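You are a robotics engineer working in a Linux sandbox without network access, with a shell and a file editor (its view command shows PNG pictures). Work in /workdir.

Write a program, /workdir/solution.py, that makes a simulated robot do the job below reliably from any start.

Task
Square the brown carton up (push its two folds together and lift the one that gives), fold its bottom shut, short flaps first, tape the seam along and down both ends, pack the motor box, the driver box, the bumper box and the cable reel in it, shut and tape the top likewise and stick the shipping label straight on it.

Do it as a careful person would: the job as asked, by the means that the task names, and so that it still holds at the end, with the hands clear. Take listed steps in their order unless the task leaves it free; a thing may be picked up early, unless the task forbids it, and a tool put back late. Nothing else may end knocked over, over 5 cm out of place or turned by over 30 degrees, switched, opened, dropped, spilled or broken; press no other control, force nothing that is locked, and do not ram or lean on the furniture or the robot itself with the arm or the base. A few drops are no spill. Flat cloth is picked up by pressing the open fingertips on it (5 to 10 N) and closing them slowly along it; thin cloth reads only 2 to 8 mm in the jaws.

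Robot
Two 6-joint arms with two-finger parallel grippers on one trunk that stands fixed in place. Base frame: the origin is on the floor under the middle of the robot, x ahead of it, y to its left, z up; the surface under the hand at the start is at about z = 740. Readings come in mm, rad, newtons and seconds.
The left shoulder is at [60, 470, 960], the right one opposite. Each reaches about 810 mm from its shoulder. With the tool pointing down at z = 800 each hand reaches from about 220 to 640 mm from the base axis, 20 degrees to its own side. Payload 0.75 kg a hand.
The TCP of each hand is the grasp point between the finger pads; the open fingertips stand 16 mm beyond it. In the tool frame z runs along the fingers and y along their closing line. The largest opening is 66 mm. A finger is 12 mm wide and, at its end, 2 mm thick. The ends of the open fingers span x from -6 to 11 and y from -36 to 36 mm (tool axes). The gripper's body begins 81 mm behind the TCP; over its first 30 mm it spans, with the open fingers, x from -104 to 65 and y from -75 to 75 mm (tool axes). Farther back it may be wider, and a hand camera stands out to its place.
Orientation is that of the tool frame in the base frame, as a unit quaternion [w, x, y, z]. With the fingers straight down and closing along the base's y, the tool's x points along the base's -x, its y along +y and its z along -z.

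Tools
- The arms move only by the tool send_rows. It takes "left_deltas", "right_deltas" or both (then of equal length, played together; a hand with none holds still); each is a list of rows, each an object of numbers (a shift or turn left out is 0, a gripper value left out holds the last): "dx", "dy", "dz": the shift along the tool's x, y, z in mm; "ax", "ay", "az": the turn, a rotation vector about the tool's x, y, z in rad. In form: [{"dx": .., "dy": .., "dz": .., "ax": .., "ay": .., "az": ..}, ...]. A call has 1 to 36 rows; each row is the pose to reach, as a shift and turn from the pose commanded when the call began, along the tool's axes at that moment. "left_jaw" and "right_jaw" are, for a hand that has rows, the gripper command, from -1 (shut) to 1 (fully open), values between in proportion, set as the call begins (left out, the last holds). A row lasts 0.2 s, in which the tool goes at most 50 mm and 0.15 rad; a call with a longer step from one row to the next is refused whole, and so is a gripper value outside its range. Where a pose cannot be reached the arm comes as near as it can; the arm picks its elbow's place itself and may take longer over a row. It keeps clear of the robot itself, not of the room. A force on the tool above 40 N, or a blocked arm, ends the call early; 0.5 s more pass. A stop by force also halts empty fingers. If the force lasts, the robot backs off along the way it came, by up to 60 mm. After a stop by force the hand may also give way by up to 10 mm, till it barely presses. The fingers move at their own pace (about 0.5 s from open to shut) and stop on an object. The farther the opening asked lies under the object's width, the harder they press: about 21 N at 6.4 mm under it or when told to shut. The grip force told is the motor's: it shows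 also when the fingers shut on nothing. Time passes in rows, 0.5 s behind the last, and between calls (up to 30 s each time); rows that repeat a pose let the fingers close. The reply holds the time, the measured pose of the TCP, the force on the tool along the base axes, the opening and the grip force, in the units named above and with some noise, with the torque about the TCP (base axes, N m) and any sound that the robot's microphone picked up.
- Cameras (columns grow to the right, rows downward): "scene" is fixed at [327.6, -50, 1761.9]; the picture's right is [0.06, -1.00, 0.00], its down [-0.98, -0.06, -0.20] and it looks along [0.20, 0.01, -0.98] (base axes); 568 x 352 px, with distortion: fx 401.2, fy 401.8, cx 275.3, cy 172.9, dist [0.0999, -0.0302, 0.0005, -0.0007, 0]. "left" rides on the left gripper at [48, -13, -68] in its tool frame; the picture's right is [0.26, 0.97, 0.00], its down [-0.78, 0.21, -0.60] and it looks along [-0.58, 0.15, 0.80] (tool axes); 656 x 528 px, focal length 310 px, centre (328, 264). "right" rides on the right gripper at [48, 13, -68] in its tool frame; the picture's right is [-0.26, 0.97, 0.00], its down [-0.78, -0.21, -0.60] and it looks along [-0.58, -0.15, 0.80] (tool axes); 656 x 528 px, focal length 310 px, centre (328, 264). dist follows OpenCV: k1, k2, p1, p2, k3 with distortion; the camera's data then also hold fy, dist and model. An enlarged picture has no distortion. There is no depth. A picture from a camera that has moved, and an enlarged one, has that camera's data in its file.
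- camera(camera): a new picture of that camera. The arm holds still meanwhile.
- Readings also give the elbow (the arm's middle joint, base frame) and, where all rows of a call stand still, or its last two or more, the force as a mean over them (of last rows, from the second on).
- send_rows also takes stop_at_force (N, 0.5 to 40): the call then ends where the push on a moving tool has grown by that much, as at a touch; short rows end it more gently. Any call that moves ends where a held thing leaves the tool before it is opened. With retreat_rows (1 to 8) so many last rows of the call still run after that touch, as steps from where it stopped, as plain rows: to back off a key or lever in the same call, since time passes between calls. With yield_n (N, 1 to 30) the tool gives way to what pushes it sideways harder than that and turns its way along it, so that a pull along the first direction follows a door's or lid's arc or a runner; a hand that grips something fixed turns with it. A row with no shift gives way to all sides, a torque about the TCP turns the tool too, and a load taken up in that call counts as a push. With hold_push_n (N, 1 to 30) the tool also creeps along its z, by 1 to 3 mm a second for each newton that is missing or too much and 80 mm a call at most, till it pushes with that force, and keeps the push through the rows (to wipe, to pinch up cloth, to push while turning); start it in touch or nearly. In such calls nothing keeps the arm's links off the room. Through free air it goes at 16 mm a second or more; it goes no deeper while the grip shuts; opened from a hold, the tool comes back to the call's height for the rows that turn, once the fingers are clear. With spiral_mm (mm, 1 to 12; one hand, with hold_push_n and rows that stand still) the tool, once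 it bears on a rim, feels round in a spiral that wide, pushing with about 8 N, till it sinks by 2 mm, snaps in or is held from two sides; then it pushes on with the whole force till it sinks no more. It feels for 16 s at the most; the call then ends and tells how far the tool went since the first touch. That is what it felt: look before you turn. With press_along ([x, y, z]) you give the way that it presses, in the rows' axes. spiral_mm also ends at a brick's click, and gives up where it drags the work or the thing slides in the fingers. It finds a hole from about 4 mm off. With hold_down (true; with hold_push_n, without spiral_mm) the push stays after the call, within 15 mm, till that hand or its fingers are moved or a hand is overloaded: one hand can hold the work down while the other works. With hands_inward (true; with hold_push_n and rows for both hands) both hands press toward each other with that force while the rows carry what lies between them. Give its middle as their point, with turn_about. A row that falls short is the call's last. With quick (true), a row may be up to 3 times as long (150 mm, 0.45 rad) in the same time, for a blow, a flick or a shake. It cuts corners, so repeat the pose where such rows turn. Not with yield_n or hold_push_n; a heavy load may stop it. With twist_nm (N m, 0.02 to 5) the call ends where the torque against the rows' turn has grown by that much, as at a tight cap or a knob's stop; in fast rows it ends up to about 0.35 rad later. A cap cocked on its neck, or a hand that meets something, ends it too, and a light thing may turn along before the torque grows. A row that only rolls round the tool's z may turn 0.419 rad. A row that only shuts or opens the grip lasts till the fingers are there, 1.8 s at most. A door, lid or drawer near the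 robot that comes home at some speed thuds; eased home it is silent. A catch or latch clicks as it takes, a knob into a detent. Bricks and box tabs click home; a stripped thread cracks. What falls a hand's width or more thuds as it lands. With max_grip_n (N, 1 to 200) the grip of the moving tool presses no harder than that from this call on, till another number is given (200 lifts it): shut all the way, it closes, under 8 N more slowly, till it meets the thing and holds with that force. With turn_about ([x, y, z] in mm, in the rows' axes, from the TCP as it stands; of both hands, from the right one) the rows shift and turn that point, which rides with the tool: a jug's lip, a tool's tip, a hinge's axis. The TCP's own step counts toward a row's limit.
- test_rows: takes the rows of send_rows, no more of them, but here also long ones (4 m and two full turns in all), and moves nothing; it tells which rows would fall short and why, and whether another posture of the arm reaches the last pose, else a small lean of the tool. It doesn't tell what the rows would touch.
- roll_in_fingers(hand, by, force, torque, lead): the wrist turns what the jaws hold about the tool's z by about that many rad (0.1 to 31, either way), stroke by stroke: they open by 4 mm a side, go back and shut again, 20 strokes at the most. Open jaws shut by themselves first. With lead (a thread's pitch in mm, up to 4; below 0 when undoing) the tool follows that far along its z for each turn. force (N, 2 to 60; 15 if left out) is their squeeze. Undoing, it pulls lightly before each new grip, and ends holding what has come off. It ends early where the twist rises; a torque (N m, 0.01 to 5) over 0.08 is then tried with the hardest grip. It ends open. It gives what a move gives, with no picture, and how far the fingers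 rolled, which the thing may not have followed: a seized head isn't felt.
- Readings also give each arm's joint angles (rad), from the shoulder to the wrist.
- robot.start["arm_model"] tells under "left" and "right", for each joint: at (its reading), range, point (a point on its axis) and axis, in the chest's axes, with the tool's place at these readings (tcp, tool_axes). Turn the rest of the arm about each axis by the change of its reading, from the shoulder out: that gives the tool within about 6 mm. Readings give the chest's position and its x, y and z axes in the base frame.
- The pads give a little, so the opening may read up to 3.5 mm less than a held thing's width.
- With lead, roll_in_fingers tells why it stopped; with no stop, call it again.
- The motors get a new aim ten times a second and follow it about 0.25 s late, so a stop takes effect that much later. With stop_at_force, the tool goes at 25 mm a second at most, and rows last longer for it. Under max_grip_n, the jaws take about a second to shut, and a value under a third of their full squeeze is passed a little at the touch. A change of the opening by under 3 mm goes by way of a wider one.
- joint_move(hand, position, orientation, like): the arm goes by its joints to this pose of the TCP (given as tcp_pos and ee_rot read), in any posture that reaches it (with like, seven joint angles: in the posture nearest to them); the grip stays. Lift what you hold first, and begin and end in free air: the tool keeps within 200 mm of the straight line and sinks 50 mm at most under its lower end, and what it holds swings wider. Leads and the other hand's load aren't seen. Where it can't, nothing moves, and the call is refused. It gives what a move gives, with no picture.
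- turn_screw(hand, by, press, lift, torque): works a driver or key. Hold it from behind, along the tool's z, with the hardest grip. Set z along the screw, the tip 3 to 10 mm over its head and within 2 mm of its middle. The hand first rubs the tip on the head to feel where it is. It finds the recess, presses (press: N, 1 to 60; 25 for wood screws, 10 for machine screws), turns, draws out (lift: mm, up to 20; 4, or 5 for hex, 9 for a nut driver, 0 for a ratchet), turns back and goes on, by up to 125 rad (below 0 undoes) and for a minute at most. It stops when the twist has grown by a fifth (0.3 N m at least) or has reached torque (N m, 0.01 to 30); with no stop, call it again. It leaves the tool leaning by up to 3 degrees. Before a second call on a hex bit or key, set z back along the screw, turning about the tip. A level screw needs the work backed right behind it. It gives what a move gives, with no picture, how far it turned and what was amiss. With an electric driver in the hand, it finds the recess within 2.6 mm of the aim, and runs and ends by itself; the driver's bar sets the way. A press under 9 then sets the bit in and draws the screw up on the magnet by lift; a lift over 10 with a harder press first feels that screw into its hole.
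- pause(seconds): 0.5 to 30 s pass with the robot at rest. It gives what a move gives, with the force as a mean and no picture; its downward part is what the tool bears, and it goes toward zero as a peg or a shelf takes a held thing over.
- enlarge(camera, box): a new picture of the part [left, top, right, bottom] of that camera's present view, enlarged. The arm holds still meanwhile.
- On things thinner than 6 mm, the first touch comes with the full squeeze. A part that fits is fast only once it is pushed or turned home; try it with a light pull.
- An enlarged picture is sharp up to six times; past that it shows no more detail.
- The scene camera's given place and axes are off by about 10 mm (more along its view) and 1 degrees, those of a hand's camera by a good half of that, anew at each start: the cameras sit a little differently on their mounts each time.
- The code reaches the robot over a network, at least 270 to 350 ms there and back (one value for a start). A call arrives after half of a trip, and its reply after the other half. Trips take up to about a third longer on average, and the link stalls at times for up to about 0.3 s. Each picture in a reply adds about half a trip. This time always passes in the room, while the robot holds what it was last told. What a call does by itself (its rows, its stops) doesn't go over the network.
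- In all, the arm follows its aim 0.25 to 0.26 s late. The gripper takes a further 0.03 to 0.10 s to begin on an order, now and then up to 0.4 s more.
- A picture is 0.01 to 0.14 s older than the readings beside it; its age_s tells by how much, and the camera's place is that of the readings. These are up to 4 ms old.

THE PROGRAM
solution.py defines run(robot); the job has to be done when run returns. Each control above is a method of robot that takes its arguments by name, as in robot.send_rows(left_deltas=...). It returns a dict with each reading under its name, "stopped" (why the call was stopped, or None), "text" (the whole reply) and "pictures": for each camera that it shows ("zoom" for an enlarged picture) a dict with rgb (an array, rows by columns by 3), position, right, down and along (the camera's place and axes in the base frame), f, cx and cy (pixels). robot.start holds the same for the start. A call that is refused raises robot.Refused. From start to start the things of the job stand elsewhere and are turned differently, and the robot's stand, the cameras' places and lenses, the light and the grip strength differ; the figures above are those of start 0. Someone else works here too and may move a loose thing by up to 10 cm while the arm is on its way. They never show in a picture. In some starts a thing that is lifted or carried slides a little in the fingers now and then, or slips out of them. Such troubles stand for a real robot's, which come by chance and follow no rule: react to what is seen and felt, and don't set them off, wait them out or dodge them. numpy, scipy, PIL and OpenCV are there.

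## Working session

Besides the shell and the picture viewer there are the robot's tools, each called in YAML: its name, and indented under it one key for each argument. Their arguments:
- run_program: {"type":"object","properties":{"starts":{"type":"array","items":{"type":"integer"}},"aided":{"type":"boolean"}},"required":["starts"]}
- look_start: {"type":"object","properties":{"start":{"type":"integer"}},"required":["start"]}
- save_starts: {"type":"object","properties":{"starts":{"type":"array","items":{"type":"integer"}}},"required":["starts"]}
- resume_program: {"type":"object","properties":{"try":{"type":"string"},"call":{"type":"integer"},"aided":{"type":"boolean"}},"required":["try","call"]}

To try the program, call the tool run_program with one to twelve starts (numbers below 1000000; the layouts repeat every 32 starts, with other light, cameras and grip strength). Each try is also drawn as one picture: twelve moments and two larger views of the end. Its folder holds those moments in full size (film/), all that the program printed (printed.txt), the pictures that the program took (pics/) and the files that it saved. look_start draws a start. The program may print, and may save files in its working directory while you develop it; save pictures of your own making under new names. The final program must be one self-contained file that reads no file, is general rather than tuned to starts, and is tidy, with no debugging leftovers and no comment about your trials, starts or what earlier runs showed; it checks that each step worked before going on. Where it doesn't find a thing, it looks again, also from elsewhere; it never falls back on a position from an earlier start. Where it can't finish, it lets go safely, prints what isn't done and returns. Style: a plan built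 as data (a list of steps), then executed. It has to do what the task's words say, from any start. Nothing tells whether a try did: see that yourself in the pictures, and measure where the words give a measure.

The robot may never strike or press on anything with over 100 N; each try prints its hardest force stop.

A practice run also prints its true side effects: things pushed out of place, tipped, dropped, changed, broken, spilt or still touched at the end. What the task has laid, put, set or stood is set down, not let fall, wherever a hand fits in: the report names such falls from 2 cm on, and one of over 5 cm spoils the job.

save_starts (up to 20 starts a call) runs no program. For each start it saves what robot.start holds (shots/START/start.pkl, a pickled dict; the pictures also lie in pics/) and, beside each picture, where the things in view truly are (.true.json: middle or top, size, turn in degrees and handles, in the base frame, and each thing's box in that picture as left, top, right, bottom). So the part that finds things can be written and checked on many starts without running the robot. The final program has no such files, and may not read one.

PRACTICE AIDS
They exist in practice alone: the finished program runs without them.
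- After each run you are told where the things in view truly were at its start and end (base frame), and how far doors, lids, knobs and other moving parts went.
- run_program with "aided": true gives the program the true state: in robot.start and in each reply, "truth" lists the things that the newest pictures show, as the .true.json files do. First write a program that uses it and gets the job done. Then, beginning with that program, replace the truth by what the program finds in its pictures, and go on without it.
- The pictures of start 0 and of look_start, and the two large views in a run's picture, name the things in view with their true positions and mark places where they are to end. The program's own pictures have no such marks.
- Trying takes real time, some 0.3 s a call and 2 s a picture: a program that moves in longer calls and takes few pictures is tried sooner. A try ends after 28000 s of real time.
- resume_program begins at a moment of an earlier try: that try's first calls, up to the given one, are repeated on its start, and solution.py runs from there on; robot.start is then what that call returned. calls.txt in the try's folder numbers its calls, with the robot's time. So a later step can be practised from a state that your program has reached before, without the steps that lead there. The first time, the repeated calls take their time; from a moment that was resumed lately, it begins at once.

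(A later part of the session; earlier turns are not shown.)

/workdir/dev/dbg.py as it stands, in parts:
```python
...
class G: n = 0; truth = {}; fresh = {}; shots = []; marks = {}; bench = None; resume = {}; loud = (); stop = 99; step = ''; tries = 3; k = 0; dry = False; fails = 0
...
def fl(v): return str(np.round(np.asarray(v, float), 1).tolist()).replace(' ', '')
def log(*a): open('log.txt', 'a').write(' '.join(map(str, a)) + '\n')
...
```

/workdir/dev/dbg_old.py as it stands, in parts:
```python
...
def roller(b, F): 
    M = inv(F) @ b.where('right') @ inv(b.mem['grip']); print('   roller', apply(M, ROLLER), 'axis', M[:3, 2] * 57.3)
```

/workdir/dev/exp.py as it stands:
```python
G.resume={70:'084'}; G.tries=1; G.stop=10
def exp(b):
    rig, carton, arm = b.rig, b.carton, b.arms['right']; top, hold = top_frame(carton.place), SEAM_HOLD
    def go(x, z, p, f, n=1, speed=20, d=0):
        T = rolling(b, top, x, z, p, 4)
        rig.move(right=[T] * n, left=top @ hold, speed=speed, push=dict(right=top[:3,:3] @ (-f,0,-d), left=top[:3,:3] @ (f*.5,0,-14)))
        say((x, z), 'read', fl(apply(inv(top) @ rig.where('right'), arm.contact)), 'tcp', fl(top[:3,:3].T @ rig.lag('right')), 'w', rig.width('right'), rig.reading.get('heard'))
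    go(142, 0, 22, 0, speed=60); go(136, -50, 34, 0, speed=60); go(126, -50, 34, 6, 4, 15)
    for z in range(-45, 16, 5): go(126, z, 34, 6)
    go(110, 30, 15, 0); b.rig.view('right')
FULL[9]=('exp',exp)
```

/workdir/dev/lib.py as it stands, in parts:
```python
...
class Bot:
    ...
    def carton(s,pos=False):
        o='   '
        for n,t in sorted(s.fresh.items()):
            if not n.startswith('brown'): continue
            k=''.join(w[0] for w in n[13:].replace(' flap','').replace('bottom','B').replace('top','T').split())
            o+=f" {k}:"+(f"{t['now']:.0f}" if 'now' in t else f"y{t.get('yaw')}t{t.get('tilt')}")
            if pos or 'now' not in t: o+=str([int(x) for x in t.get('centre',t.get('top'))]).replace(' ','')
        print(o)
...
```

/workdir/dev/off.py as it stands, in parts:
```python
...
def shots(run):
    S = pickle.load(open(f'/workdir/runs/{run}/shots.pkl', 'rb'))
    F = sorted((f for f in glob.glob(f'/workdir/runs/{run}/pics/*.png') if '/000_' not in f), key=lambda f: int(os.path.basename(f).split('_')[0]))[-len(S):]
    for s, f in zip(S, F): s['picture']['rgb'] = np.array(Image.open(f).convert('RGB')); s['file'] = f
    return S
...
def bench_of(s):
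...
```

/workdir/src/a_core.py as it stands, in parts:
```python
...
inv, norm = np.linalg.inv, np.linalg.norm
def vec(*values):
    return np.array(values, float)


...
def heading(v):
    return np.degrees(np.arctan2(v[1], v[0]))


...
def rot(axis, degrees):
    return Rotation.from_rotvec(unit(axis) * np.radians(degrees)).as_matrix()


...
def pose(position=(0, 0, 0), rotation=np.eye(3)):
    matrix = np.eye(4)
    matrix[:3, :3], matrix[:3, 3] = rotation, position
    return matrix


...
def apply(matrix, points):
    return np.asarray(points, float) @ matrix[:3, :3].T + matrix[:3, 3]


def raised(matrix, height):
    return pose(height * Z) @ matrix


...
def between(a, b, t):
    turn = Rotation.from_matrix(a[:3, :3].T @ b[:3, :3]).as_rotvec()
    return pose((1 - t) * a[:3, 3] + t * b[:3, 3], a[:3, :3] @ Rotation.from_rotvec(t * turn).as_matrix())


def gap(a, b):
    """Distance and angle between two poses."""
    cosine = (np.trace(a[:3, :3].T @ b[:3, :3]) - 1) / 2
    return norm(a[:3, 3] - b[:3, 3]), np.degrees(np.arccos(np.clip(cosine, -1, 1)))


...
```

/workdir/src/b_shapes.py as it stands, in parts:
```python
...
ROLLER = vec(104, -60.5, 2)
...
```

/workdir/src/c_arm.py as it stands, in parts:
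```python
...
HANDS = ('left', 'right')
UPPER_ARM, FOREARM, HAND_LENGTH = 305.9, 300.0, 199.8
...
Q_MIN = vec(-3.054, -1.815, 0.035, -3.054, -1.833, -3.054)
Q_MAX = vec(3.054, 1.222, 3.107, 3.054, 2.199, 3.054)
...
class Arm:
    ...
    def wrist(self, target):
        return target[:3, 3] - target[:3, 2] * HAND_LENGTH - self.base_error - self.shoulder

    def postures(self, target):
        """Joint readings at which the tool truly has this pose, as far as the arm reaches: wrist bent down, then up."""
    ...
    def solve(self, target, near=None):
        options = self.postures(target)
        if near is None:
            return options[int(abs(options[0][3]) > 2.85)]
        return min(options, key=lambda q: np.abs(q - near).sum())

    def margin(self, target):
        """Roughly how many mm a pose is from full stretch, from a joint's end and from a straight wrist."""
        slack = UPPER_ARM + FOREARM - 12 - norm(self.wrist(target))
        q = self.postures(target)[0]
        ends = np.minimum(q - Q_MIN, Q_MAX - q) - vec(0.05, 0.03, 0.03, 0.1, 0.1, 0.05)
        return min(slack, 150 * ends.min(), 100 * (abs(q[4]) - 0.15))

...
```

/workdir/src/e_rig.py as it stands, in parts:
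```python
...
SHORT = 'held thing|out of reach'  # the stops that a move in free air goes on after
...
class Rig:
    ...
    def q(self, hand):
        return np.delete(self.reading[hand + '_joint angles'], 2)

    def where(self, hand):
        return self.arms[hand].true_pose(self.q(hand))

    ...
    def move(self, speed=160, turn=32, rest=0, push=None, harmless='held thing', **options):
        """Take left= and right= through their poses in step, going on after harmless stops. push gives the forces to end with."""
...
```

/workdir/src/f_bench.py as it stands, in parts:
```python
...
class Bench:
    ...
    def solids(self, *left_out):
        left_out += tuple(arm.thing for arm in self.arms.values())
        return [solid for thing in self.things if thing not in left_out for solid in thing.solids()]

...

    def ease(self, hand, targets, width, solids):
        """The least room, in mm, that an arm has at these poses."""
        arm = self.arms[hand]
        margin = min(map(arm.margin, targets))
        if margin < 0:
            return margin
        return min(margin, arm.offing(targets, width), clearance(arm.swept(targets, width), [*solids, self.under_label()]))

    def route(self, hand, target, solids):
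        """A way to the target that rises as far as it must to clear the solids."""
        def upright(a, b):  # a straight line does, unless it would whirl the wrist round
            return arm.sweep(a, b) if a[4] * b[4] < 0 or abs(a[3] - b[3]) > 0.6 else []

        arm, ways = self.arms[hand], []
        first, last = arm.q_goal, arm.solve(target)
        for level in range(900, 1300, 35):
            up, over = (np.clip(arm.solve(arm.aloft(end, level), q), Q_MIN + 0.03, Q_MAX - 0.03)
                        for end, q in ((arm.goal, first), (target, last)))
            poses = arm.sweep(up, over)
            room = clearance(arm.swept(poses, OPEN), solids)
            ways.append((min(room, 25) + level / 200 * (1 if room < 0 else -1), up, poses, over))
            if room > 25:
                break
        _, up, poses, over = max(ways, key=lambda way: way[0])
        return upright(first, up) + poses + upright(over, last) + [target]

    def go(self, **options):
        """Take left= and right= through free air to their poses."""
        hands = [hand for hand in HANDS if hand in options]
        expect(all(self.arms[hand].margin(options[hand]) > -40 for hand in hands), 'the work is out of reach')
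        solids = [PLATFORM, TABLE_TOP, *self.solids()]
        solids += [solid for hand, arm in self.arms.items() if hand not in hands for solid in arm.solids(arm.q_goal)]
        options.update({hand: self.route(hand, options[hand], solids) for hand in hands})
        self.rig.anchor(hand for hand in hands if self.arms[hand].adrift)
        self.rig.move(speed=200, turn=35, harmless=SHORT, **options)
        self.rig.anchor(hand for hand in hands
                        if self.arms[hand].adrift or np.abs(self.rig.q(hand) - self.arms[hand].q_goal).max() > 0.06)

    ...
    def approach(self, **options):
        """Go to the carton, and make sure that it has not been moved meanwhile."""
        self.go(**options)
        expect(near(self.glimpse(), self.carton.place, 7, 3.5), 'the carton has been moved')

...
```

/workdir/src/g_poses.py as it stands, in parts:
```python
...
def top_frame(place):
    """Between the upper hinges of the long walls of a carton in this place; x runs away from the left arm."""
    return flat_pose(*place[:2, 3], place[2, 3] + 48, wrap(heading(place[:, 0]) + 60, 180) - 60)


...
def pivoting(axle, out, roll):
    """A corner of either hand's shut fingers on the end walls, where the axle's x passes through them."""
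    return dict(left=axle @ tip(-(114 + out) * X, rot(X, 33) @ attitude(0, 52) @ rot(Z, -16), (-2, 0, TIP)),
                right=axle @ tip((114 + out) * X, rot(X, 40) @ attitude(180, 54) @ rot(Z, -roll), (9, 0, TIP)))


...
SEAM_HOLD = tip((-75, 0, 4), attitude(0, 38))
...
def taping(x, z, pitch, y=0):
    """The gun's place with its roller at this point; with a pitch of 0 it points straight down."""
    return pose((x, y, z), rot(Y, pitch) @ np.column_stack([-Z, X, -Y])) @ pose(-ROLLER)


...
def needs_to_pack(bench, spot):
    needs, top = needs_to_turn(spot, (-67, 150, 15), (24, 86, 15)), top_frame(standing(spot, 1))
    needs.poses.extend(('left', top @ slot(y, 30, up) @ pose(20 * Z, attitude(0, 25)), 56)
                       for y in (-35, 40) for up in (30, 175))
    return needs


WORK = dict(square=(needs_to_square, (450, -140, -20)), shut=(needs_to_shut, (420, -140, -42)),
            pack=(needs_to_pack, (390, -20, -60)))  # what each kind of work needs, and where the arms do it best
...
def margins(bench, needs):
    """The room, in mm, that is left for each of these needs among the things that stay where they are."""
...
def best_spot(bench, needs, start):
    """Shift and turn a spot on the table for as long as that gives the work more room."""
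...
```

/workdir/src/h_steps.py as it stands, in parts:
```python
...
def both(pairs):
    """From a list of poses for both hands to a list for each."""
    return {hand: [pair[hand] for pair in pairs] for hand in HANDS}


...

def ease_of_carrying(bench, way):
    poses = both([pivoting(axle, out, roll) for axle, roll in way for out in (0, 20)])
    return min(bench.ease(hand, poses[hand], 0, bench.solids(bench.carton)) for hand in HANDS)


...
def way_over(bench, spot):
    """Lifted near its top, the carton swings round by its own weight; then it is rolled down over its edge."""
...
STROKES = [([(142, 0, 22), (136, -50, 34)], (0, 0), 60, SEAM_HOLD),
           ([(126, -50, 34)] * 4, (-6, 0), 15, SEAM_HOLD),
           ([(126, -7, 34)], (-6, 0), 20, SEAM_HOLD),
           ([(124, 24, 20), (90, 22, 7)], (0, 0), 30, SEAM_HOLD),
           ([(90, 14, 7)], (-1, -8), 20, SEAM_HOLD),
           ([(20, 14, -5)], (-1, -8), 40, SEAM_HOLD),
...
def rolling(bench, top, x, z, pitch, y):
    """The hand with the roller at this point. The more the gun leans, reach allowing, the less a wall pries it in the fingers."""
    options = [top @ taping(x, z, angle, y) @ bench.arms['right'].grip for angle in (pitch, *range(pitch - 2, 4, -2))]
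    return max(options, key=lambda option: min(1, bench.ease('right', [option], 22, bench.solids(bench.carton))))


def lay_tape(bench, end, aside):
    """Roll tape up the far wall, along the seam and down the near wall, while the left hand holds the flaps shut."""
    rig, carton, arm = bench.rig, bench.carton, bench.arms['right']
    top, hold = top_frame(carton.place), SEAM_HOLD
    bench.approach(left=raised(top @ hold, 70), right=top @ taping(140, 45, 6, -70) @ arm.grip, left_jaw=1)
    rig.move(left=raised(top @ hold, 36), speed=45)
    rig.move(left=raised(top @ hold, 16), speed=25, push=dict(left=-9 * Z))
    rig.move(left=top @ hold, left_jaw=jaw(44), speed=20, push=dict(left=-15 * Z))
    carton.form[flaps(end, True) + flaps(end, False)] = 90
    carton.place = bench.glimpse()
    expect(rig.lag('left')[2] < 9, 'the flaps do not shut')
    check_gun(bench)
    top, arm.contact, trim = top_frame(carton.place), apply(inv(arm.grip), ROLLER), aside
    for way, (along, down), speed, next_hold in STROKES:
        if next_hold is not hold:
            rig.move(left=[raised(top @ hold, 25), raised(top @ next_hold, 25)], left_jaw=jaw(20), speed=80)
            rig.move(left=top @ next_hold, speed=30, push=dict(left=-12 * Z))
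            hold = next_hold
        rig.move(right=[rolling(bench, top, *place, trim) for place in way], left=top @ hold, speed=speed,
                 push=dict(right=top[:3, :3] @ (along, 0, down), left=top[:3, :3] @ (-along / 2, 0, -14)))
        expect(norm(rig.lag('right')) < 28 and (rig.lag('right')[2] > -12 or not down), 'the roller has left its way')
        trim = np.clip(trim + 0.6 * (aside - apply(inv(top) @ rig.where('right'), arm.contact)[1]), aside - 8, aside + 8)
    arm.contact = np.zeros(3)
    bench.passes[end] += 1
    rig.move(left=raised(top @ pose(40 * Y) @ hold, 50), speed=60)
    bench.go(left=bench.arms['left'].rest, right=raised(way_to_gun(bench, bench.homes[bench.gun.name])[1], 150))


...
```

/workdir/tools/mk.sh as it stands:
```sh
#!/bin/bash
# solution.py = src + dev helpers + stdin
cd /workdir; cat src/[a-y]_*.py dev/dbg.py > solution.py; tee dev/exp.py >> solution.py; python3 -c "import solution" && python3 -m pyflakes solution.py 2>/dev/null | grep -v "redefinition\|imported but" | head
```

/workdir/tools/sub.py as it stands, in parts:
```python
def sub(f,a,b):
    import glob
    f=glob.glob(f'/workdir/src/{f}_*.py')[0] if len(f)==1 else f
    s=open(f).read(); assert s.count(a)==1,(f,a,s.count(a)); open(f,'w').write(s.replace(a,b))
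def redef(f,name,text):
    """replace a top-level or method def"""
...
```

```bash
cd /workdir && sed -n 290,345p runs/083_start130/log.txt | cut -c1-230; echo; sed -n 465,500p runs/083_start130/log.txt | cut -c1-230; echo; grep -n "TEXT\|FAILED\|^==" runs/083_start34/log.txt | cut -c1-250 | tail -22; cat tools/spots.py
```

```text
  [224 t=567] put_gun_back:1794 |r [451,-580,839] e[-1.2,0.4,-0.3] F[4,1,-3] w66
  [225 t=573] at_home:1837 |r [250,-581,1081] e[-0.0,-0.6,1.2] F[0,1,-3] w66
   PIC 75 n=226 scene find_flat:1348
   SEEN scene 0.96 tape gun [559,-553,769] ERR [-1.0,-4.7,0.0] yaw -0 tilt 0
== 10 turn the carton over call 226 t=573
   PIC 76 n=227 scene find_square:1545
   SEEN scene 0.69 brown carton [440,-150,864] h-36 [87,90,90,90,90,0,0,0,0]
  [229 t=585] carry:1575 |l [296,-85,853] e[-5.8,0.3,-0.3] F[-1,-2,2] w0 |r [550,-253,858] e[0.6,3.0,-0.4] F[-9,0,1] w0
   PIC 77 n=230 scene glimpse:1013
   SEEN scene 0.69 brown carton [440,-150,864] h-36 [87,90,90,90,90,0,0,0,0] ERR [0.9,-3.6,-0.0] 0.2deg z[-0.0,-0.0,-1.0] true [87,90,90,92,90,0,-99,0,-99]
  [231 t=588] carry:1576 |l [316,-97,833] e[-2.7,0.9,-1.2] F[-2,9,2] w0 |r [533,-245,839] e[0.4,-0.6,0.6] F[10,1,-4] w0
  [232 t=589] carry:1581 |l [318,-98,833] e[-2.1,0.7,-0.3] F[-6,13,4] w0 |r [530,-242,840] e[-1.6,1.5,1.9] F[15,-2,-5] w0
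  [233 t=592] carry:1581 |l [305,-115,898] e[-3.2,-0.3,1.0] F[-4,4,-5] w0 |r [519,-261,900] e[-2.2,-1.0,1.2] F[13,-2,-3] w0
  [234 t=595] carry:1581 |l [295,-57,895] e[-1.5,0.4,-1.9] F[-4,-4,-4] w0 |r [480,-240,895] e[-1.4,-0.0,1.5] F[12,-4,-3] w0
  [235 t=597] carry:1581 |l [285,-3,897] e[-1.6,0.7,0.0] F[-3,-2,-3] w0 |r [436,-213,895] e[-3.1,0.4,1.6] F[8,-5,-3] w0
  [236 t=599] carry:1581 |l [279,51,896] e[0.0,2.6,-0.3] F[-2,-2,-4] w0 |r [392,-183,895] e[-2.2,1.9,2.2] F[7,-4,-4] w0
  [237 t=601] carry:1581 |l [273,97,897] e[-0.6,0.7,0.2] F[0,0,-4] w0 |r [348,-152,895] e[-1.0,0.7,2.1] F[5,-3,-3] w0
   TEXT 238 carry:1581 left hand out of reach, approached as far as the arm can: row 4 (row 4: joint 4 at its end (1 is at the shoulder); short by 9.0 mm and 0.035 rad)
  [238 t=603] carry:1581 |l [269,121,894] e[0.0,0.0,0.0] F[0,3,-3] w0 |r [322,-133,894] e[0.0,0.0,0.0] F[6,-5,-4] w0
FAILED a move was stopped: out of reach, approached as far as the arm can: row 4
  [239 t=604] withdraw:1964 |l [271,123,895] e[2.0,2.1,0.6] F[1,5,-4] w25
  [240 t=606] withdraw:1964 |r [322,-133,894] e[-0.5,-0.2,0.2] F[4,-5,-3] w24
  [241 t=607] withdraw:1965 |l [255,128,936] e[-4.3,-6.9,6.6] F[2,-3,-2] w25 |r [304,-139,930] e[-12.8,11.7,1.8] F[3,3,-3] w25
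  [243 t=616] withdraw:1971 |l [250,580,1082] e[-0.8,0.4,1.5] F[-1,0,-4] w25
  [245 t=622] withdraw:1971 |r [250,-581,1081] e[-0.1,-0.7,1.2] F[0,1,-3] w25
== 10 turn the carton over call 245 t=622
   PIC 78 n=246 scene find_square:1545
   SEEN scene 0.58 brown carton [319,-13,819] h-100 [86,90,90,90,90,0,0,0,0]
  [247 t=624] find_square:1545 |l [250,580,1083] e[-0.5,0.4,2.7] F[0,0,-1] w25 |r [250,-581,1082] e[-0.6,-1.1,1.7] F[2,0,-2] w25
   PIC 79 n=248 scene find_square:1545
   PIC 80 n=249 scene find_square:1545
   SEEN scene 0.64 brown carton [291,-12,790] h-100 [88,90,90,90,90,0,0,0,0]
  [250 t=632] overlook:962 |r [280,-118,1073] e[-0.7,4.4,1.0] F[-2,-4,-2] w66
   PIC 81 n=251 right overlook:963
  [252 t=637] overlook:964 |r [250,-580,1081] e[-0.5,0.2,0.8] F[4,-1,2] w66
   SEEN right 0.24 brown carton [257,12,864] h-100 [90,90,90,90,90,0,0,0,0]
  [253 t=642] overlook:962 |l [407,275,1032] e[0.7,-0.2,0.3] F[-4,4,-3] w66
   PIC 82 n=254 left overlook:963
  [255 t=647] overlook:964 |l [249,578,1081] e[-1.8,-1.6,1.0] F[4,1,2] w66
   SEEN left -0.08 brown carton [496,-314,864] h-74 [88,90,90,90,90,0,0,0,0]
  [256 t=654] overlook:962 |l [373,108,1015] e[1.2,-1.7,0.7] F[-4,5,-1] w66
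   PIC 83 n=257 left overlook:963
  [258 t=659] overlook:964 |l [250,579,1080] e[-0.7,-0.9,0.4] F[4,2,3] w66
   SEEN left 0.34 brown carton [325,-16,819] h-99 [89,90,90,90,90,0,0,0,0]
  [259 t=665] overlook:962 |r [385,-220,1033] e[0.4,-0.0,-0.3] F[-4,-3,-2] w66
   PIC 84 n=260 right overlook:963
  [261 t=670] overlook:964 |r [249,-578,1078] e[-1.6,2.3,-1.6] F[4,-1,2] w66
   SEEN right 0.71 brown carton [289,-14,790] h-100 [89,90,90,90,90,0,0,0,0]
  [264 t=691] carry:1575 |l [294,137,847] e[-1.1,-0.6,0.1] F[1,-2,2] w0 |r [248,-160,850] e[-2.6,1.2,0.8] F[0,0,3] w0
   PIC 85 n=265 scene glimpse:1013
   SEEN scene 0.70 brown carton [291,-11,790] h-100 [89,90,90,90,90,0,0,0,0] ERR [1.5,-3.0,0.0] 0.4deg z[0.0,-0.0,1.0] true [87,90,-99,90,90,1,0,1,1]
  [266 t=694] carry:1576 |l [293,117,826] e[1.4,0.5,-0.8] F[-2,4,1] w0 |r [255,-140,829] e[1.3,0.8,0.7] F[-1,-4,3] w0
  [267 t=695] carry:1581 |l [296,117,826] e[4.3,1.3,-0.8] F[-1,14,2] w0 |r [256,-139,829] e[2.4,0.7,0.2] F[-4,-14,4] w0
  [268 t=697] carry:1581 |l [309,135,826] e[2.6,2.6,-0.8] F[3,5,-6] w0 |r [307,-124,830] e[2.5,1.7,0.9] F[-3,-13,2] w0
  [269 t=699] carry:1581 |l [324,150,828] e[3.1,2.7,1.0] F[2,7,-6] w0 |r [356,-107,831] e[0.7,1.7,1.9] F[-3,-11,1] w0
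  [270 t=701] carry:1583 |l [321,149,828] e[0.8,1.1,1.1] F[3,-2,-5] w0 |r [357,-108,830] e[1.8,1.7,1.6] F[-1,0,1] w0

   PIC 120 n=357 scene pack:1876
   SEEN scene 0.83 cable reel [398,25,800] ERR [1.2,-4.7,2.0] yaw -32 tilt 0
== 15 fold one short top flap call 357 t=889
   PIC 121 n=358 scene find_square:1545
   SEEN scene 0.71 brown carton [355,24,790] h-84 [87,90,90,90,90,0,0,0,0]
  [361 t=911] carry:1575 |l [333,171,845] e[-0.2,-1.0,-1.3] F[0,0,2] w0 |r [375,-126,849] e[1.2,0.8,0.2] F[0,1,2] w0
   PIC 122 n=362 scene glimpse:1013
   SEEN scene 0.70 brown carton [355,24,790] h-84 [87,90,90,90,90,0,0,0,0] ERR [1.4,-3.1,-0.0] 0.2deg z[-0.0,-0.0,1.0] true [87,90,-99,90,-99,1,0,1,1]
  [363 t=914] carry:1576 |l [337,152,826] e[1.1,0.3,-0.9] F[-2,3,2] w0 |r [372,-106,830] e[1.3,0.4,0.8] F[-2,-3,3] w0
  [364 t=915] carry:1581 |l [339,151,826] e[2.7,0.2,-1.2] F[-5,15,2] w0 |r [376,-105,830] e[4.8,-0.2,0.8] F[-2,-14,5] w0
  [365 t=917] carry:1581 |l [324,102,825] e[-8.3,-7.0,-2.1] F[3,19,5] w0 |r [412,-140,830] e[4.3,-2.9,1.2] F[-1,-11,3] w0
   TEXT 366 carry:1581 left hand out of reach, approached as far as the arm can: row 1 (row 1: joint 4 at its end (1 is at the shoulder); short by 8.0 mm and 0.052 rad)
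  [366 t=918] carry:1581 |l [325,100,826] e[0.0,0.0,0.0] F[3,17,4] w0 |r [415,-142,829] e[0.0,0.0,0.0] F[-3,-9,2] w0
FAILED a move was stopped: out of reach, approached as far as the arm can: row 1
  [367 t=920] withdraw:1964 |l [325,98,826] e[0.3,-2.0,0.4] F[4,16,1] w24
  [368 t=921] withdraw:1964 |r [421,-148,829] e[5.4,-6.1,-0.3] F[0,-11,1] w24
  [369 t=923] withdraw:1965 |l [315,105,871] e[-0.0,-9.0,9.8] F[11,2,-2] w25 |r [399,-146,867] e[-13.2,13.4,3.8] F[5,2,-4] w25
  [372 t=937] withdraw:1971 |l [250,580,1081] e[-0.7,-0.2,0.6] F[1,-1,-4] w25
  [374 t=943] withdraw:1971 |r [252,-578,1081] e[1.3,2.3,1.1] F[0,0,-3] w25
== 15 fold one short top flap call 374 t=943
   PIC 123 n=375 scene find_square:1545
   SEEN scene 0.68 brown carton [350,-18,790] h-76 [87,90,90,90,90,0,0,0,0]
  [376 t=946] find_square:1545 |l [249,580,1082] e[-1.2,0.5,1.9] F[1,-1,-2] w25 |r [251,-579,1082] e[0.8,1.2,2.1] F[0,1,-2] w25
   PIC 124 n=377 scene find_square:1545
   PIC 125 n=378 scene find_square:1545
   SEEN scene 0.69 brown carton [350,-18,790] h-76 [87,90,90,90,90,0,0,0,0]
  [379 t=952] overlook:962 |r [317,-117,1075] e[-0.2,2.0,1.0] F[-3,-3,-3] w66
   PIC 126 n=380 right overlook:963
  [381 t=957] overlook:964 |r [248,-580,1080] e[-2.6,0.3,-0.1] F[3,-1,2] w66
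   SEEN right 0.61 brown carton [349,-20,790] h-76 [88,90,90,90,90,0,0,0,0]
  [382 t=965] carry:1575 |l [263,114,844] e[-1.2,-0.4,-2.4] F[1,-2,2] w0 |r [345,-175,850] e[-1.0,1.4,1.6] F[0,0,3] w0
   PIC 127 n=383 scene glimpse:1013
   SEEN scene 0.75 brown carton [350,-18,790] h-76 [87,90,90,90,90,0,0,0,0] ERR [1.8,-2.7,0.0] 0.2deg z[0.0,0.0,1.0] true [87,90,-99,90,90,1,0,1,1]
   TEXT 384 carry:1576 left hand out of reach, approached as far as the arm can: row 1 (row 1: the arm would meet the robot's body; short by 4.0 mm and 0.0 rad)
  [384 t=966] carry:1576 |l [263,113,840] e[0.0,0.0,0.0] F[-1,3,2] w0 |r [346,-173,843] e[0.0,0.0,0.0] F[-3,-1,3] w0
FAILED a move was stopped: out of reach, approached as far as the arm can: row 1

240:FAILED the tape has gaps
246:== 8 tape the bottom call 192 t=500
315:== 9 leave the tape gun in its place call 243 t=629
319:== 10 turn the carton over call 245 t=637
343:   TEXT 266 carry:1581 left hand out of reach, approached as far as the arm can: row 4 (row 4: joint 4 at its end (1 is at the shoulder); short by 9.0 mm and 0.035 rad)
345:FAILED a move was stopped: out of reach, approached as far as the arm can: row 4
351:== 10 turn the carton over call 273 t=710
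382:   TEXT 297 carry:1575 left hand out of reach, approached as far as the arm can: row 1 (row 1: joint 6 at its end (1 is at the shoulder); short by 25.0 mm and 0.017 rad)
386:   TEXT 301 carry:1576 left hand out of reach, approached as far as the arm can: row 1 (row 1: joint 6 at its end (1 is at the shoulder); short by 4.0 mm and 0.017 rad)
388:FAILED a move was stopped: out of reach, approached as far as the arm can: row 1
394:== 10 turn the carton over call 308 t=814
425:   TEXT 331 carry:1575 left hand out of reach, approached as far as the arm can: row 35 (row 35: joint 6 at its end (1 is at the shoulder); short by 19.0 mm and 0.017 rad)
429:   TEXT 335 carry:1576 left hand out of reach, approached as far as the arm can: row 2 (row 2: joint 6 at its end (1 is at the shoulder); short by 8.0 mm and 0.017 rad)
431:FAILED a move was stopped: out of reach, approached as far as the arm can: row 2
437:== 10 turn the carton over call 342 t=914
440:   TEXT 344 carry:1575 left hand out of reach, approached as far as the arm can: row 35 (row 35: joint 6 at its end (1 is at the shoulder); short by 18.0 mm and 0.017 rad)
444:   TEXT 348 carry:1576 left hand out of reach, approached as far as the arm can: row 1 (row 1: joint 6 at its end (1 is at the shoulder); short by 4.0 mm and 0.017 rad)
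446:FAILED a move was stopped: out of reach, approached as far as the arm can: row 1
452:== 10 turn the carton over call 355 t=947
455:   TEXT 357 carry:1575 left hand out of reach, approached as far as the arm can: row 35 (row 35: joint 6 at its end (1 is at the shoulder); short by 17.0 mm and 0.017 rad)
459:   TEXT 361 carry:1576 left hand out of reach, approached as far as the arm can: row 2 (row 2: joint 6 at its end (1 is at the shoulder); short by 7.0 mm and 0.017 rad)
461:FAILED a move was stopped: out of reach, approached as far as the arm can: row 2
# spots.py RUN_start... : spots and margins with the calibrated errors
exec(open('/workdir/dev/off.py').read())
for r in sys.argv[1:]:
    S=pickle.load(open(f'runs/{r}/shots.pkl','rb')); M=pickle.load(open(f'runs/{r}/marks.pkl','rb'))
    s=dict(S[0],state=M[1]); s['picture']['rgb']=np.zeros((352,568,3),np.uint8); b,v=bench_of(s); b.table=(vec(b.table[0][0],b.table[1][1]-1200),b.table[1]); t=time.time(); o=r
    for w in WORK:
        old=b.spots[w]; sp=b.spots[w]=best_spot(b,*WORK[w]); m=margins(b,WORK[w][0](b,sp))
        o+=f' | {w} d{np.int32(sp[:2,3]-old[:2,3])}{heading(sp[:,0])-heading(old[:,0]):.0f} {np.int32(m[:5])} {m[5:].min():.0f}'
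    sp=best_halfway(b); m=margins(b,needs_to_drag(b,sp)); o+=f' | drag {np.int32(m[:5])} {m[5:].min():.0f}'
    print(o,f'{time.time()-t:.0f}s',flush=True)
```

```bash
cd /workdir && cat > /tmp/b1.py <<'E'
exec(open('/workdir/dev/off.py').read())
np.set_printoptions(precision=2, suppress=True)
for r,ns in (('083_start130',range(229,240)),):
    S=pickle.load(open(f'runs/{r}/shots.pkl','rb')); M=pickle.load(open(f'runs/{r}/marks.pkl','rb'))
    s=dict(S[0],state=M[10]); s['picture']['rgb']=np.zeros((352,568,3),np.uint8); b,v=bench_of(s)
    print({w:(p[:2,3],heading(p[:,0])) for w,p in b.spots.items()}, b.arms['left'].q_error, b.arms['right'].q_error)
    way=way_over(b,b.spots['pack']); last=way[0][0]; q={h:None for h in HANDS}
    for goal,roll in way:
        for t in np.linspace(0, 1, 2 + int(gap(last, goal)[1] / 10))[1:]:
            axle=between(last,goal,t); P=pivoting(axle,0,roll)
            for h in HANDS: q[h]=b.arms[h].solve(P[h],q[h])
            print(axle[:3,3].round(), *(f"{h} {q[h]} m{b.arms[h].margin(P[h]):.0f}" for h in HANDS))
        last=goal
E
python3 /tmp/b1.py
```

```text
{'square': (array([ 480., -218.]), np.float64(-29.999999999999996)), 'shut': (array([ 438., -158.]), np.float64(-38.0)), 'pack': (array([354.,  22.]), np.float64(-84.0))} [-0.04 -0.01  0.    0.14 -0.02  0.01] [-0.   -0.    0.   -0.02 -0.01  0.04]
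[ 426. -169.  827.] left [ 1.44  0.97  1.12 -1.36  1.02  1.45] m34 right [ 0.13  1.08  0.92  1.    1.7  -1.08] m17
[ 414. -186.  890.] left [ 1.47  0.91  1.   -1.26  1.11  1.27] m37 right [ 0.1   0.91  1.03  1.    1.75 -0.75] m40
[ 389. -145.  890.] left [ 1.45  0.63  1.54 -1.48  0.86  1.5 ] m71 right [ 0.13  0.7   1.46  1.09  1.48 -0.15] m73
[ 364. -105.  890.] left [ 1.4   0.44  1.91 -1.78  0.69  1.73] m54 right [ 0.2   0.53  1.8   1.25  1.25 -0.23] m99
[338. -65. 890.] left [ 1.33  0.28  2.2  -2.2   0.56  2.02] m41 right [ 0.31  0.38  2.08  1.5   1.04 -0.33] m89
[313. -25. 890.] left [ 1.2   0.15  2.42 -2.77  0.5   2.4 ] m27 right [ 0.5   0.27  2.3   1.88  0.84 -0.48] m69
[287.  15. 890.] left [1.01 0.04 2.58 2.84 0.52 2.81] m17 right [ 0.78  0.19  2.43  2.47  0.68 -0.75] m53
[287.  15. 874.] left [1.01 0.11 2.58 2.86 0.6  2.79] m14 right [ 0.78  0.25  2.43  2.51  0.73 -0.81] m58
[308.  17. 870.] left [0.93 0.15 2.55 2.74 0.6  2.85] m22 right [ 0.74  0.3   2.37  2.44  0.73 -0.76] m58
[328.  19. 863.] left [0.86 0.2  2.51 2.64 0.62 2.9 ] m16 right [ 0.7   0.35  2.31  2.38  0.73 -0.73] m58
[346.  21. 854.] left [0.81 0.26 2.47 2.56 0.65 2.93] m12 right [ 0.66  0.41  2.25  2.34  0.74 -0.72] m59
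[363.  23. 841.] left [0.76 0.32 2.43 2.51 0.68 2.94] m10 right [ 0.64  0.47  2.19  2.31  0.76 -0.71] m61
[378.  25. 826.] left [0.72 0.4  2.39 2.48 0.72 2.93] m11 right [ 0.62  0.54  2.14  2.29  0.77 -0.71] m62
```

```bash
cd /workdir && cat dev/calibrated.txt | tr '\n' ' '; cat > /tmp/b2.py <<'E'
exec(open('/workdir/dev/off.py').read())
np.set_printoptions(precision=2, suppress=True)
for r in open('dev/calibrated.txt').read().split()+['083_start130','083_start34']:
    S=pickle.load(open(f'runs/{r}/shots.pkl','rb')); M=pickle.load(open(f'runs/{r}/marks.pkl','rb'))
    s=dict(S[0],state=M[1]); s['picture']['rgb']=np.zeros((352,568,3),np.uint8); b,v=bench_of(s); b.table=(vec(b.table[0][0],b.table[1][1]-1200),b.table[1])
    sp=best_spot(b,*WORK['pack']); n=needs_to_pack(b,sp); m=margins(b,n)
    qs=[b.arms[h].postures(t)[0] for h,t,_ in n.poses[:6]]
    print(r,int(r.split('start')[1])%32,np.int32(sp[:2,3]),round(heading(sp[:,0])),np.int32(m[:5]),round(m[5:].min()),'q3L',np.array([q[3] for q in qs[::2]]),'q5L',np.array([q[5] for q in qs[::2]]),'q3R',np.array([q[3] for q in qs[1::2]]),flush=True)
E
python3 /tmp/b2.py
```

```text
080_start128 081_start97 081_start130 081_start99 081_start100 081_start101 080_start102 068_start39 081_start168 068_start41 081_start107 068_start44 080_start77 068_start46 068_start47 081_start80 080_start113 081_start114 068_start51 074_start20 081_start117 074_start150 074_start23 080_start24 080_start25 080_start26 080_start27 074_start124 081_start125 080_start30 081_start31 080_start128 0 [444  46] -56 [ 48  97 209  40  12] 20 q3L [-2.71 -2.16 -2.82] q5L [2.52 2.1  2.56] q3R [1.26 1.3  1.23]
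081_start97 1 [414  22] -60 [ 44 112 109  24  95] 29 q3L [-2.66 -2.1  -2.77] q5L [2.53 2.11 2.56] q3R [1.42 1.43 1.38]
081_start130 2 [354  22] -84 [ 30 235 229  19  59] 19 q3L [2.55 2.79 2.44] q5L [2.87 2.84 2.93] q3R [2.33 2.42 2.26]
081_start99 3 [396  10] -62 [ 27 100 107  16  74] 28 q3L [-2.66 -2.1  -2.77] q5L [2.46 2.04 2.5 ] q3R [1.47 1.47 1.44]
081_start100 4 [444  46] -56 [ 31 129 183  46  17] 24 q3L [-2.65 -2.09 -2.76] q5L [2.54 2.13 2.58] q3R [1.24 1.27 1.2 ]
081_start101 5 [384  -8] -64 [ 14  86 169  10 104] 19 q3L [-2.69 -2.14 -2.8 ] q5L [2.57 2.16 2.61] q3R [1.56 1.54 1.53]
080_start102 6 [354 -32] -72 [  0 145 215   3  88] 6 q3L [-2.86 -2.31 -2.97] q5L [2.64 2.25 2.68] q3R [1.8  1.77 1.76]
068_start39 7 [408  22] -60 [ 60  61 152  24  89] 29 q3L [-2.64 -2.08 -2.75] q5L [2.59 2.17 2.62] q3R [1.37 1.38 1.34]
081_start168 8 [408  16] -60 [ 20 162  81  18  34] 23 q3L [-2.68 -2.13 -2.79] q5L [2.54 2.11 2.57] q3R [1.33 1.33 1.29]
068_start41 9 [402  10] -62 [ 23 152 147  15  35] 25 q3L [-2.68 -2.12 -2.79] q5L [2.54 2.13 2.58] q3R [1.45 1.44 1.41]
081_start107 11 [408  22] -60 [ 41  85 126  24  84] 28 q3L [-2.67 -2.1  -2.78] q5L [2.53 2.1  2.57] q3R [1.38 1.39 1.35]
068_start44 12 [414  28] -60 [ 56 117 172  30  35] 31 q3L [-2.63 -2.06 -2.74] q5L [2.57 2.15 2.6 ] q3R [1.34 1.36 1.31]
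080_start77 13 [444  46] -58 [115 156 164  48  18] 25 q3L [-2.73 -2.18 -2.84] q5L [2.59 2.19 2.63] q3R [1.32 1.35 1.28]
068_start46 14 [402  10] -62 [ 19 136 182  17  35] 24 q3L [-2.69 -2.13 -2.8 ] q5L [2.6  2.19 2.64] q3R [1.41 1.41 1.37]
068_start47 15 [384  -8] -66 [ 10 149 111  11  76] 19 q3L [-2.73 -2.17 -2.84] q5L [2.57 2.16 2.61] q3R [1.56 1.54 1.52]
081_start80 16 [414  34] -58 [ 69  87 192  25  33] 32 q3L [-2.63 -2.08 -2.74] q5L [2.53 2.11 2.56] q3R [1.3  1.31 1.26]
080_start113 17 [420  28] -58 [88 38 99 19 94] 29 q3L [-2.65 -2.1  -2.77] q5L [2.51 2.08 2.54] q3R [1.29 1.31 1.26]
081_start114 18 [396  10] -62 [ 36  35 148  17  69] 29 q3L [-2.66 -2.11 -2.77] q5L [2.54 2.13 2.58] q3R [1.52 1.51 1.48]
068_start51 19 [414  22] -58 [ 48 150  85  25  33] 29 q3L [-2.58 -2.02 -2.69] q5L [2.52 2.09 2.55] q3R [1.36 1.37 1.33]
074_start20 20 [420  28] -58 [ 57  46 126  20  94] 28 q3L [-2.64 -2.08 -2.75] q5L [2.43 1.99 2.46] q3R [1.35 1.36 1.32]
081_start117 21 [408  22] -60 [ 71 139 152  24  34] 30 q3L [-2.62 -2.06 -2.73] q5L [2.53 2.1  2.56] q3R [1.39 1.39 1.36]
074_start150 22 [414  28] -58 [111 109 106  21  58] 30 q3L [-2.66 -2.1  -2.77] q5L [2.52 2.09 2.56] q3R [1.36 1.37 1.33]
074_start23 23 [408  22] -60 [ 73  99 164  24  34] 31 q3L [-2.64 -2.08 -2.75] q5L [2.57 2.14 2.6 ] q3R [1.47 1.48 1.44]
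080_start24 24 [402  10] -62 [ 21 138 184  18  30] 23 q3L [-2.72 -2.17 -2.83] q5L [2.58 2.16 2.61] q3R [1.47 1.47 1.44]
080_start25 25 [402  16] -62 [ 34 115 129  23  75] 25 q3L [-2.68 -2.12 -2.79] q5L [2.59 2.17 2.62] q3R [1.42 1.42 1.38]
080_start26 26 [408  22] -62 [ 58 134 110  29  36] 30 q3L [-2.64 -2.08 -2.75] q5L [2.6  2.2  2.64] q3R [1.49 1.5  1.46]
080_start27 27 [402  16] -62 [35 84 94 23 80] 31 q3L [-2.62 -2.07 -2.73] q5L [2.63 2.23 2.66] q3R [1.44 1.44 1.4 ]
074_start124 28 [408  22] -60 [ 33 128 153  24  34] 30 q3L [-2.61 -2.06 -2.73] q5L [2.64 2.22 2.67] q3R [1.44 1.45 1.41]
081_start125 29 [414  28] -58 [ 93  83 121  25  38] 30 q3L [-2.61 -2.05 -2.72] q5L [2.6  2.17 2.63] q3R [1.29 1.31 1.26]
080_start30 30 [348  34] -84 [ 30 220 240  24  48] 19 q3L [2.61 2.85 2.51] q5L [2.87 2.87 2.93] q3R [2.39 2.49 2.32]
081_start31 31 [378  -8] -66 [ 11 129 162   9  60] 22 q3L [-2.75 -2.2  -2.86] q5L [2.63 2.23 2.67] q3R [1.58 1.57 1.55]
083_start130 2 [354  22] -84 [ 30 235 230  19  59] 19 q3L [2.55 2.79 2.44] q5L [2.87 2.84 2.93] q3R [2.33 2.42 2.26]
083_start34 2 [354  22] -84 [ 29 234 229  20  59] 20 q3L [2.55 2.78 2.44] q5L [2.87 2.84 2.93] q3R [2.33 2.41 2.26]
```

```bash
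cd /workdir && cat > /tmp/e1.py <<'E'
exec(open('/workdir/tools/sub.py').read())
sub('c','''    def margin(self, target):
        """Roughly how many mm a pose is from full stretch, from a joint's end and from a straight wrist."""
        slack = UPPER_ARM + FOREARM - 12 - norm(self.wrist(target))
        q = self.postures(target)[0]
''','''    def posture_through(self, targets):
        """Which of its postures the arm can keep through all these poses: the first, if that leaves the wrist room enough."""
        ways = np.unwrap([self.postures(target) for target in targets], axis=0)
        return np.argmax(np.minimum(ways - Q_MIN, Q_MAX - ways)[..., 3:].min((0, 2)).clip(max=0.15))

    def margin(self, target, posture=0):
        """Roughly how many mm a pose is from full stretch, from a joint's end and from a straight wrist."""
        slack = UPPER_ARM + FOREARM - 12 - norm(self.wrist(target))
        q = self.postures(target)[posture]
''')
sub('f','''    def ease(self, hand, targets, width, solids):''','''    def ease(self, hand, targets, width, solids, posture=0):''')
sub('f','''        margin = min(map(arm.margin, targets))
''','''        margin = min(arm.margin(target, posture) for target in targets)
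''')
sub('f','''    def route(self, hand, target, solids):''','''    def route(self, hand, target, solids, onward):''')
sub('f','''        first, last = arm.q_goal, arm.solve(target)
''','''        first, last = arm.q_goal, arm.postures(target)[arm.posture_through([target, *onward])] if onward else arm.solve(target)
''')
sub('f','''    def go(self, **options):
        """Take left= and right= through free air to their poses."""''','''    def go(self, onward=None, **options):
        """Take left= and right= through free air to their poses, in postures that suit the poses that they go on to."""''')
sub('f','''self.route(hand, options[hand], solids) for hand in hands})''','''self.route(hand, options[hand], solids, onward and onward[hand]) for hand in hands})''')
redef('h','carry','''def carrying(way):
    return both([pivoting(axle, out, roll) for axle, roll in way for out in (0, 20)])


def carry(bench, way, force):
    """Hold the carton between two fingertips, and lead their axle through these places, each with a roll of the right hand."""
    move, (last, roll) = partial(bench.rig.move, harmless=SHORT), way[0]
    bench.approach(**pivoting(raised(last, 20), 22, roll), left_jaw=-1, right_jaw=-1, onward=carrying(way))
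    move(**both([pivoting(last, 12, roll), pivoting(last, 1, roll)]), speed=40)
    for goal, roll in way:
        for t in np.linspace(0, 1, 2 + int(gap(last, goal)[1] / 10))[1:]:
            axle = between(last, goal, t)
            squeeze = dict(left=force * axle[:3, 0], right=-force * axle[:3, 0])
            move(**pivoting(axle, 0, roll), speed=50, turn=20, rest=3 * (goal is last), push=squeeze)
        last = goal
    move(**pivoting(last, 1, roll), speed=2, rest=1)
    move(**pivoting(raised(last, 10), 25, roll), speed=50)
''')
redef('h','ease_of_carrying','''def ease_of_carrying(bench, way):
    return min(bench.ease(hand, poses, 0, bench.solids(bench.carton), bench.arms[hand].posture_through(poses))
               for hand, poses in carrying(way).items())
''')
E
python3 /tmp/e1.py; sed -n 1,30p src/a_core.py; cat tools/sub.py; cat tools/heard.py; grep -v "^  \[\|PIC" runs/085_start70/log.txt | cut -c1-200
```

```text
import itertools
import re
from collections import Counter, namedtuple
from copy import copy
from functools import lru_cache

import cv2
import numpy as np
from scipy.spatial.transform import Rotation

# ---------------------------------------------------------------- geometry (mm; angles in degrees unless named q)

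X, Y, Z = np.eye(3)
inv, norm = np.linalg.inv, np.linalg.norm


def vec(*values):
    return np.array(values, float)


def unit(v):
    return np.asarray(v, float) / norm(v)


def sin(degrees):
    return np.sin(np.radians(degrees))


def cos(degrees):
    return np.cos(np.radians(degrees))
def sub(f,a,b):
    import glob
    f=glob.glob(f'/workdir/src/{f}_*.py')[0] if len(f)==1 else f
    s=open(f).read(); assert s.count(a)==1,(f,a,s.count(a)); open(f,'w').write(s.replace(a,b))
def redef(f,name,text):
    """replace a top-level or method def"""
    import glob,re
    f=glob.glob(f'/workdir/src/{f}_*.py')[0] if len(f)==1 else f
    L=open(f).read().split('\n'); i=[k for k,l in enumerate(L) if re.match(r'\s*(def|class) '+name+r'\b',l)]; assert len(i)==1,(name,i)
    i=i[0]; ind=len(L[i])-len(L[i].lstrip()); j=i+1
    while j<len(L) and (not L[j].strip() or len(L[j])-len(L[j].lstrip())>ind): j+=1
    while not L[j-1].strip(): j-=1
    if not text.strip():
        while j<len(L) and not L[j].strip(): j+=1
    open(f,'w').write('\n'.join(L[:i]+(text.strip('\n').split('\n') if text.strip() else [])+L[j:]))
# heard.py RUN... : sounds and lag for the first strokes of each tape pass
import sys,glob,re,numpy as np
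for run in sys.argv[1:]:
  for R in sorted(glob.glob(f'/workdir/runs/{run}_start*')):
    try: L=open(R+'/log.txt').read().splitlines()
    except Exception: continue
    step=None; cur=None; heard=''
    for l in L:
        if l.startswith('=='): step=l.split()[1]
        if 'SEEN' in l and 'carton' in l: h=np.radians((float(re.search(r' h(\S+)',l).group(1))+60+90)%180-150)
        if 'HEARD' in l: heard=''.join(w.strip()[0] for w in l.split(None,2)[2].split(','))
        elif 'HOLD' in l and 'gun' in l: cur=[]
        elif 'lay_tape' in l and '|r' in l and '|l' in l and cur is not None:
            e=eval(re.findall(r'e(\[[^]]*\])',l)[-1]); cur.append((heard,(e[0]*np.cos(h)+e[1]*np.sin(h),-e[0]*np.sin(h)+e[1]*np.cos(h),e[2]))); heard=''
        elif 'lay_tape' in l and cur and len(cur)>10:
            print(R.split('_start')[-1],step,' '.join('%.0f,%.0f,%.0f'%cur[k][1] for k in (1,2,-5,-3)),' '.join(h or '-' for h,_ in cur)); cur=None
        elif l.startswith('  ['): heard=''
== 9 exp call 208 t=536
(142, 0) read [143.1,4.1,-1.1] tcp [0.9,0.6,-1.0] w 21.9 None
(136, -50) read [138.5,4.2,-52.3] tcp [1.2,1.0,-1.5] w 21.9 None
(126, -50) read [114.4,-2.5,-55.9] tcp [-3.2,-1.9,-12.9] w 22.8 None
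(126, -45) read [113.6,-0.5,-46.6] tcp [-3.7,-1.2,-8.7] w 22.8 None
(126, -40) read [111.5,1.1,-39.6] tcp [-7.0,0.8,-5.4] w 23.1 None
(126, -35) read [111.2,2.2,-26.4] tcp [-9.3,1.0,4.5] w 23.1 None
(126, -30) read [110.9,2.5,-27.8] tcp [-8.2,1.9,-3.0] w 23.1 None
(126, -25) read [110.1,2.1,-24.1] tcp [-8.4,2.2,-4.5] w 23.1 None
(126, -20) read [111.0,2.9,-15.3] tcp [-8.4,1.6,0.1] w 23.1 None
(126, -15) read [109.8,1.7,-13.4] tcp [-7.9,1.2,-3.8] w 23.1 None
(126, -10) read [109.1,1.2,-9.9] tcp [-9.1,1.1,-5.0] w 23.1 None
(126, -5) read [109.0,2.6,-4.3] tcp [-8.9,2.4,-4.3] w 23.1 None
(126, 0) read [109.1,2.8,0.2] tcp [-9.2,2.0,-4.4] w 23.1 None
(126, 5) read [109.1,3.8,4.4] tcp [-9.0,2.6,-5.3] w 23.1 None
(126, 10) read [108.6,3.3,11.6] tcp [-8.5,2.3,-3.3] w 23.1 None
(126, 15) read [104.4,5.2,20.7] tcp [-13.0,4.0,1.3] w 23.1 None
(110, 30) read [108.9,5.1,31.4] tcp [-1.6,1.8,1.6] w 21.9 None
stopped at 10 call 226
```

```bash
cd /workdir && cat > /tmp/e2.py <<'E'
exec(open('/workdir/tools/sub.py').read())
sub('a','from functools import lru_cache','from functools import lru_cache, partial')
sub('h','''           ([(126, -50, 34)] * 4, (-6, 0), 15, SEAM_HOLD),
           ([(126, -7, 34)], (-6, 0), 20, SEAM_HOLD),
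           ([(124, 24, 20), (90, 22, 7)], (0, 0), 30, SEAM_HOLD),
           ([(90, 14, 7)], (-1, -8), 20, SEAM_HOLD),''','''           ([(126, -50, 34)] * 4, (-7, 0), 15, SEAM_HOLD),
           ([(126, -30, 34)], (-7, 0), 15, SEAM_HOLD),
           ([(126, -9, 34)], (-7, 0), 15, SEAM_HOLD),
           ([(124, 24, 20), (100, 22, 7)], (0, 0), 30, SEAM_HOLD),
           ([(100, 14, 7)], (-1, -8), 20, SEAM_HOLD),''')
sub('h','''    options = [top @ taping(x, z, angle, y) @ bench.arms['right'].grip for angle in (pitch, *range(pitch - 2, 4, -2))]
''','''    options = [top @ pose((x, y, z), rot(X, cant)) @ taping(0, 0, angle) @ bench.arms['right'].grip
               for angle in (pitch, *range(pitch - 2, 4, -2)) for cant in ((0, 4, 8) if x > 114 else (0,))]
''')
sub('h','''    top, arm.contact, trim = top_frame(carton.place), apply(inv(arm.grip), ROLLER), aside
''','''    top, arm.contact, trim, rise = top_frame(carton.place), apply(inv(arm.grip), ROLLER), aside, 0
''')
sub('h','''        rig.move(right=[rolling(bench, top, *place, trim) for place in way], left=top @ hold, speed=speed,
''','''        rig.move(right=[rolling(bench, top, x, z + rise, pitch, trim) for x, z, pitch in way], left=top @ hold, speed=speed,
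''')
sub('h','''        trim = np.clip(trim + 0.6 * (aside - apply(inv(top) @ rig.where('right'), arm.contact)[1]), aside - 8, aside + 8)
''','''        roller = apply(inv(top) @ rig.where('right'), arm.contact)
        trim = np.clip(trim + 0.6 * (aside - roller[1]), aside - 8, aside + 8)
        rise = np.clip(0.7 * (126 - roller[0]), 0, 12) * (along < -1)  # the more the far wall pries the gun, the lower its roller
''')
E
python3 /tmp/e2.py; cat >> dev/dbg.py <<'E'
_rolling = rolling
def rolling(b, top, x, z, pitch, y):
    r = _rolling(b, top, x, z, pitch, y); a = b.arms['right']; g = inv(top) @ r @ inv(a.grip)
    if x > 95: log('      ROLL now', fl(apply(inv(top) @ b.rig.where('right'), a.contact)), 'to', fl((x, y, z)), 'pitch %.0f cant %.0f' % (np.degrees(np.arcsin(-g[0, 0])), np.degrees(np.arcsin(-g[2, 2]))), 'grip %.0f' % b.rig.reading['right_gripper_force'])
    return r
E
tools/mk.sh <<E
G.resume={70:'083'}; G.tries=2; G.stop=9
E
```

```text
(no output)
```

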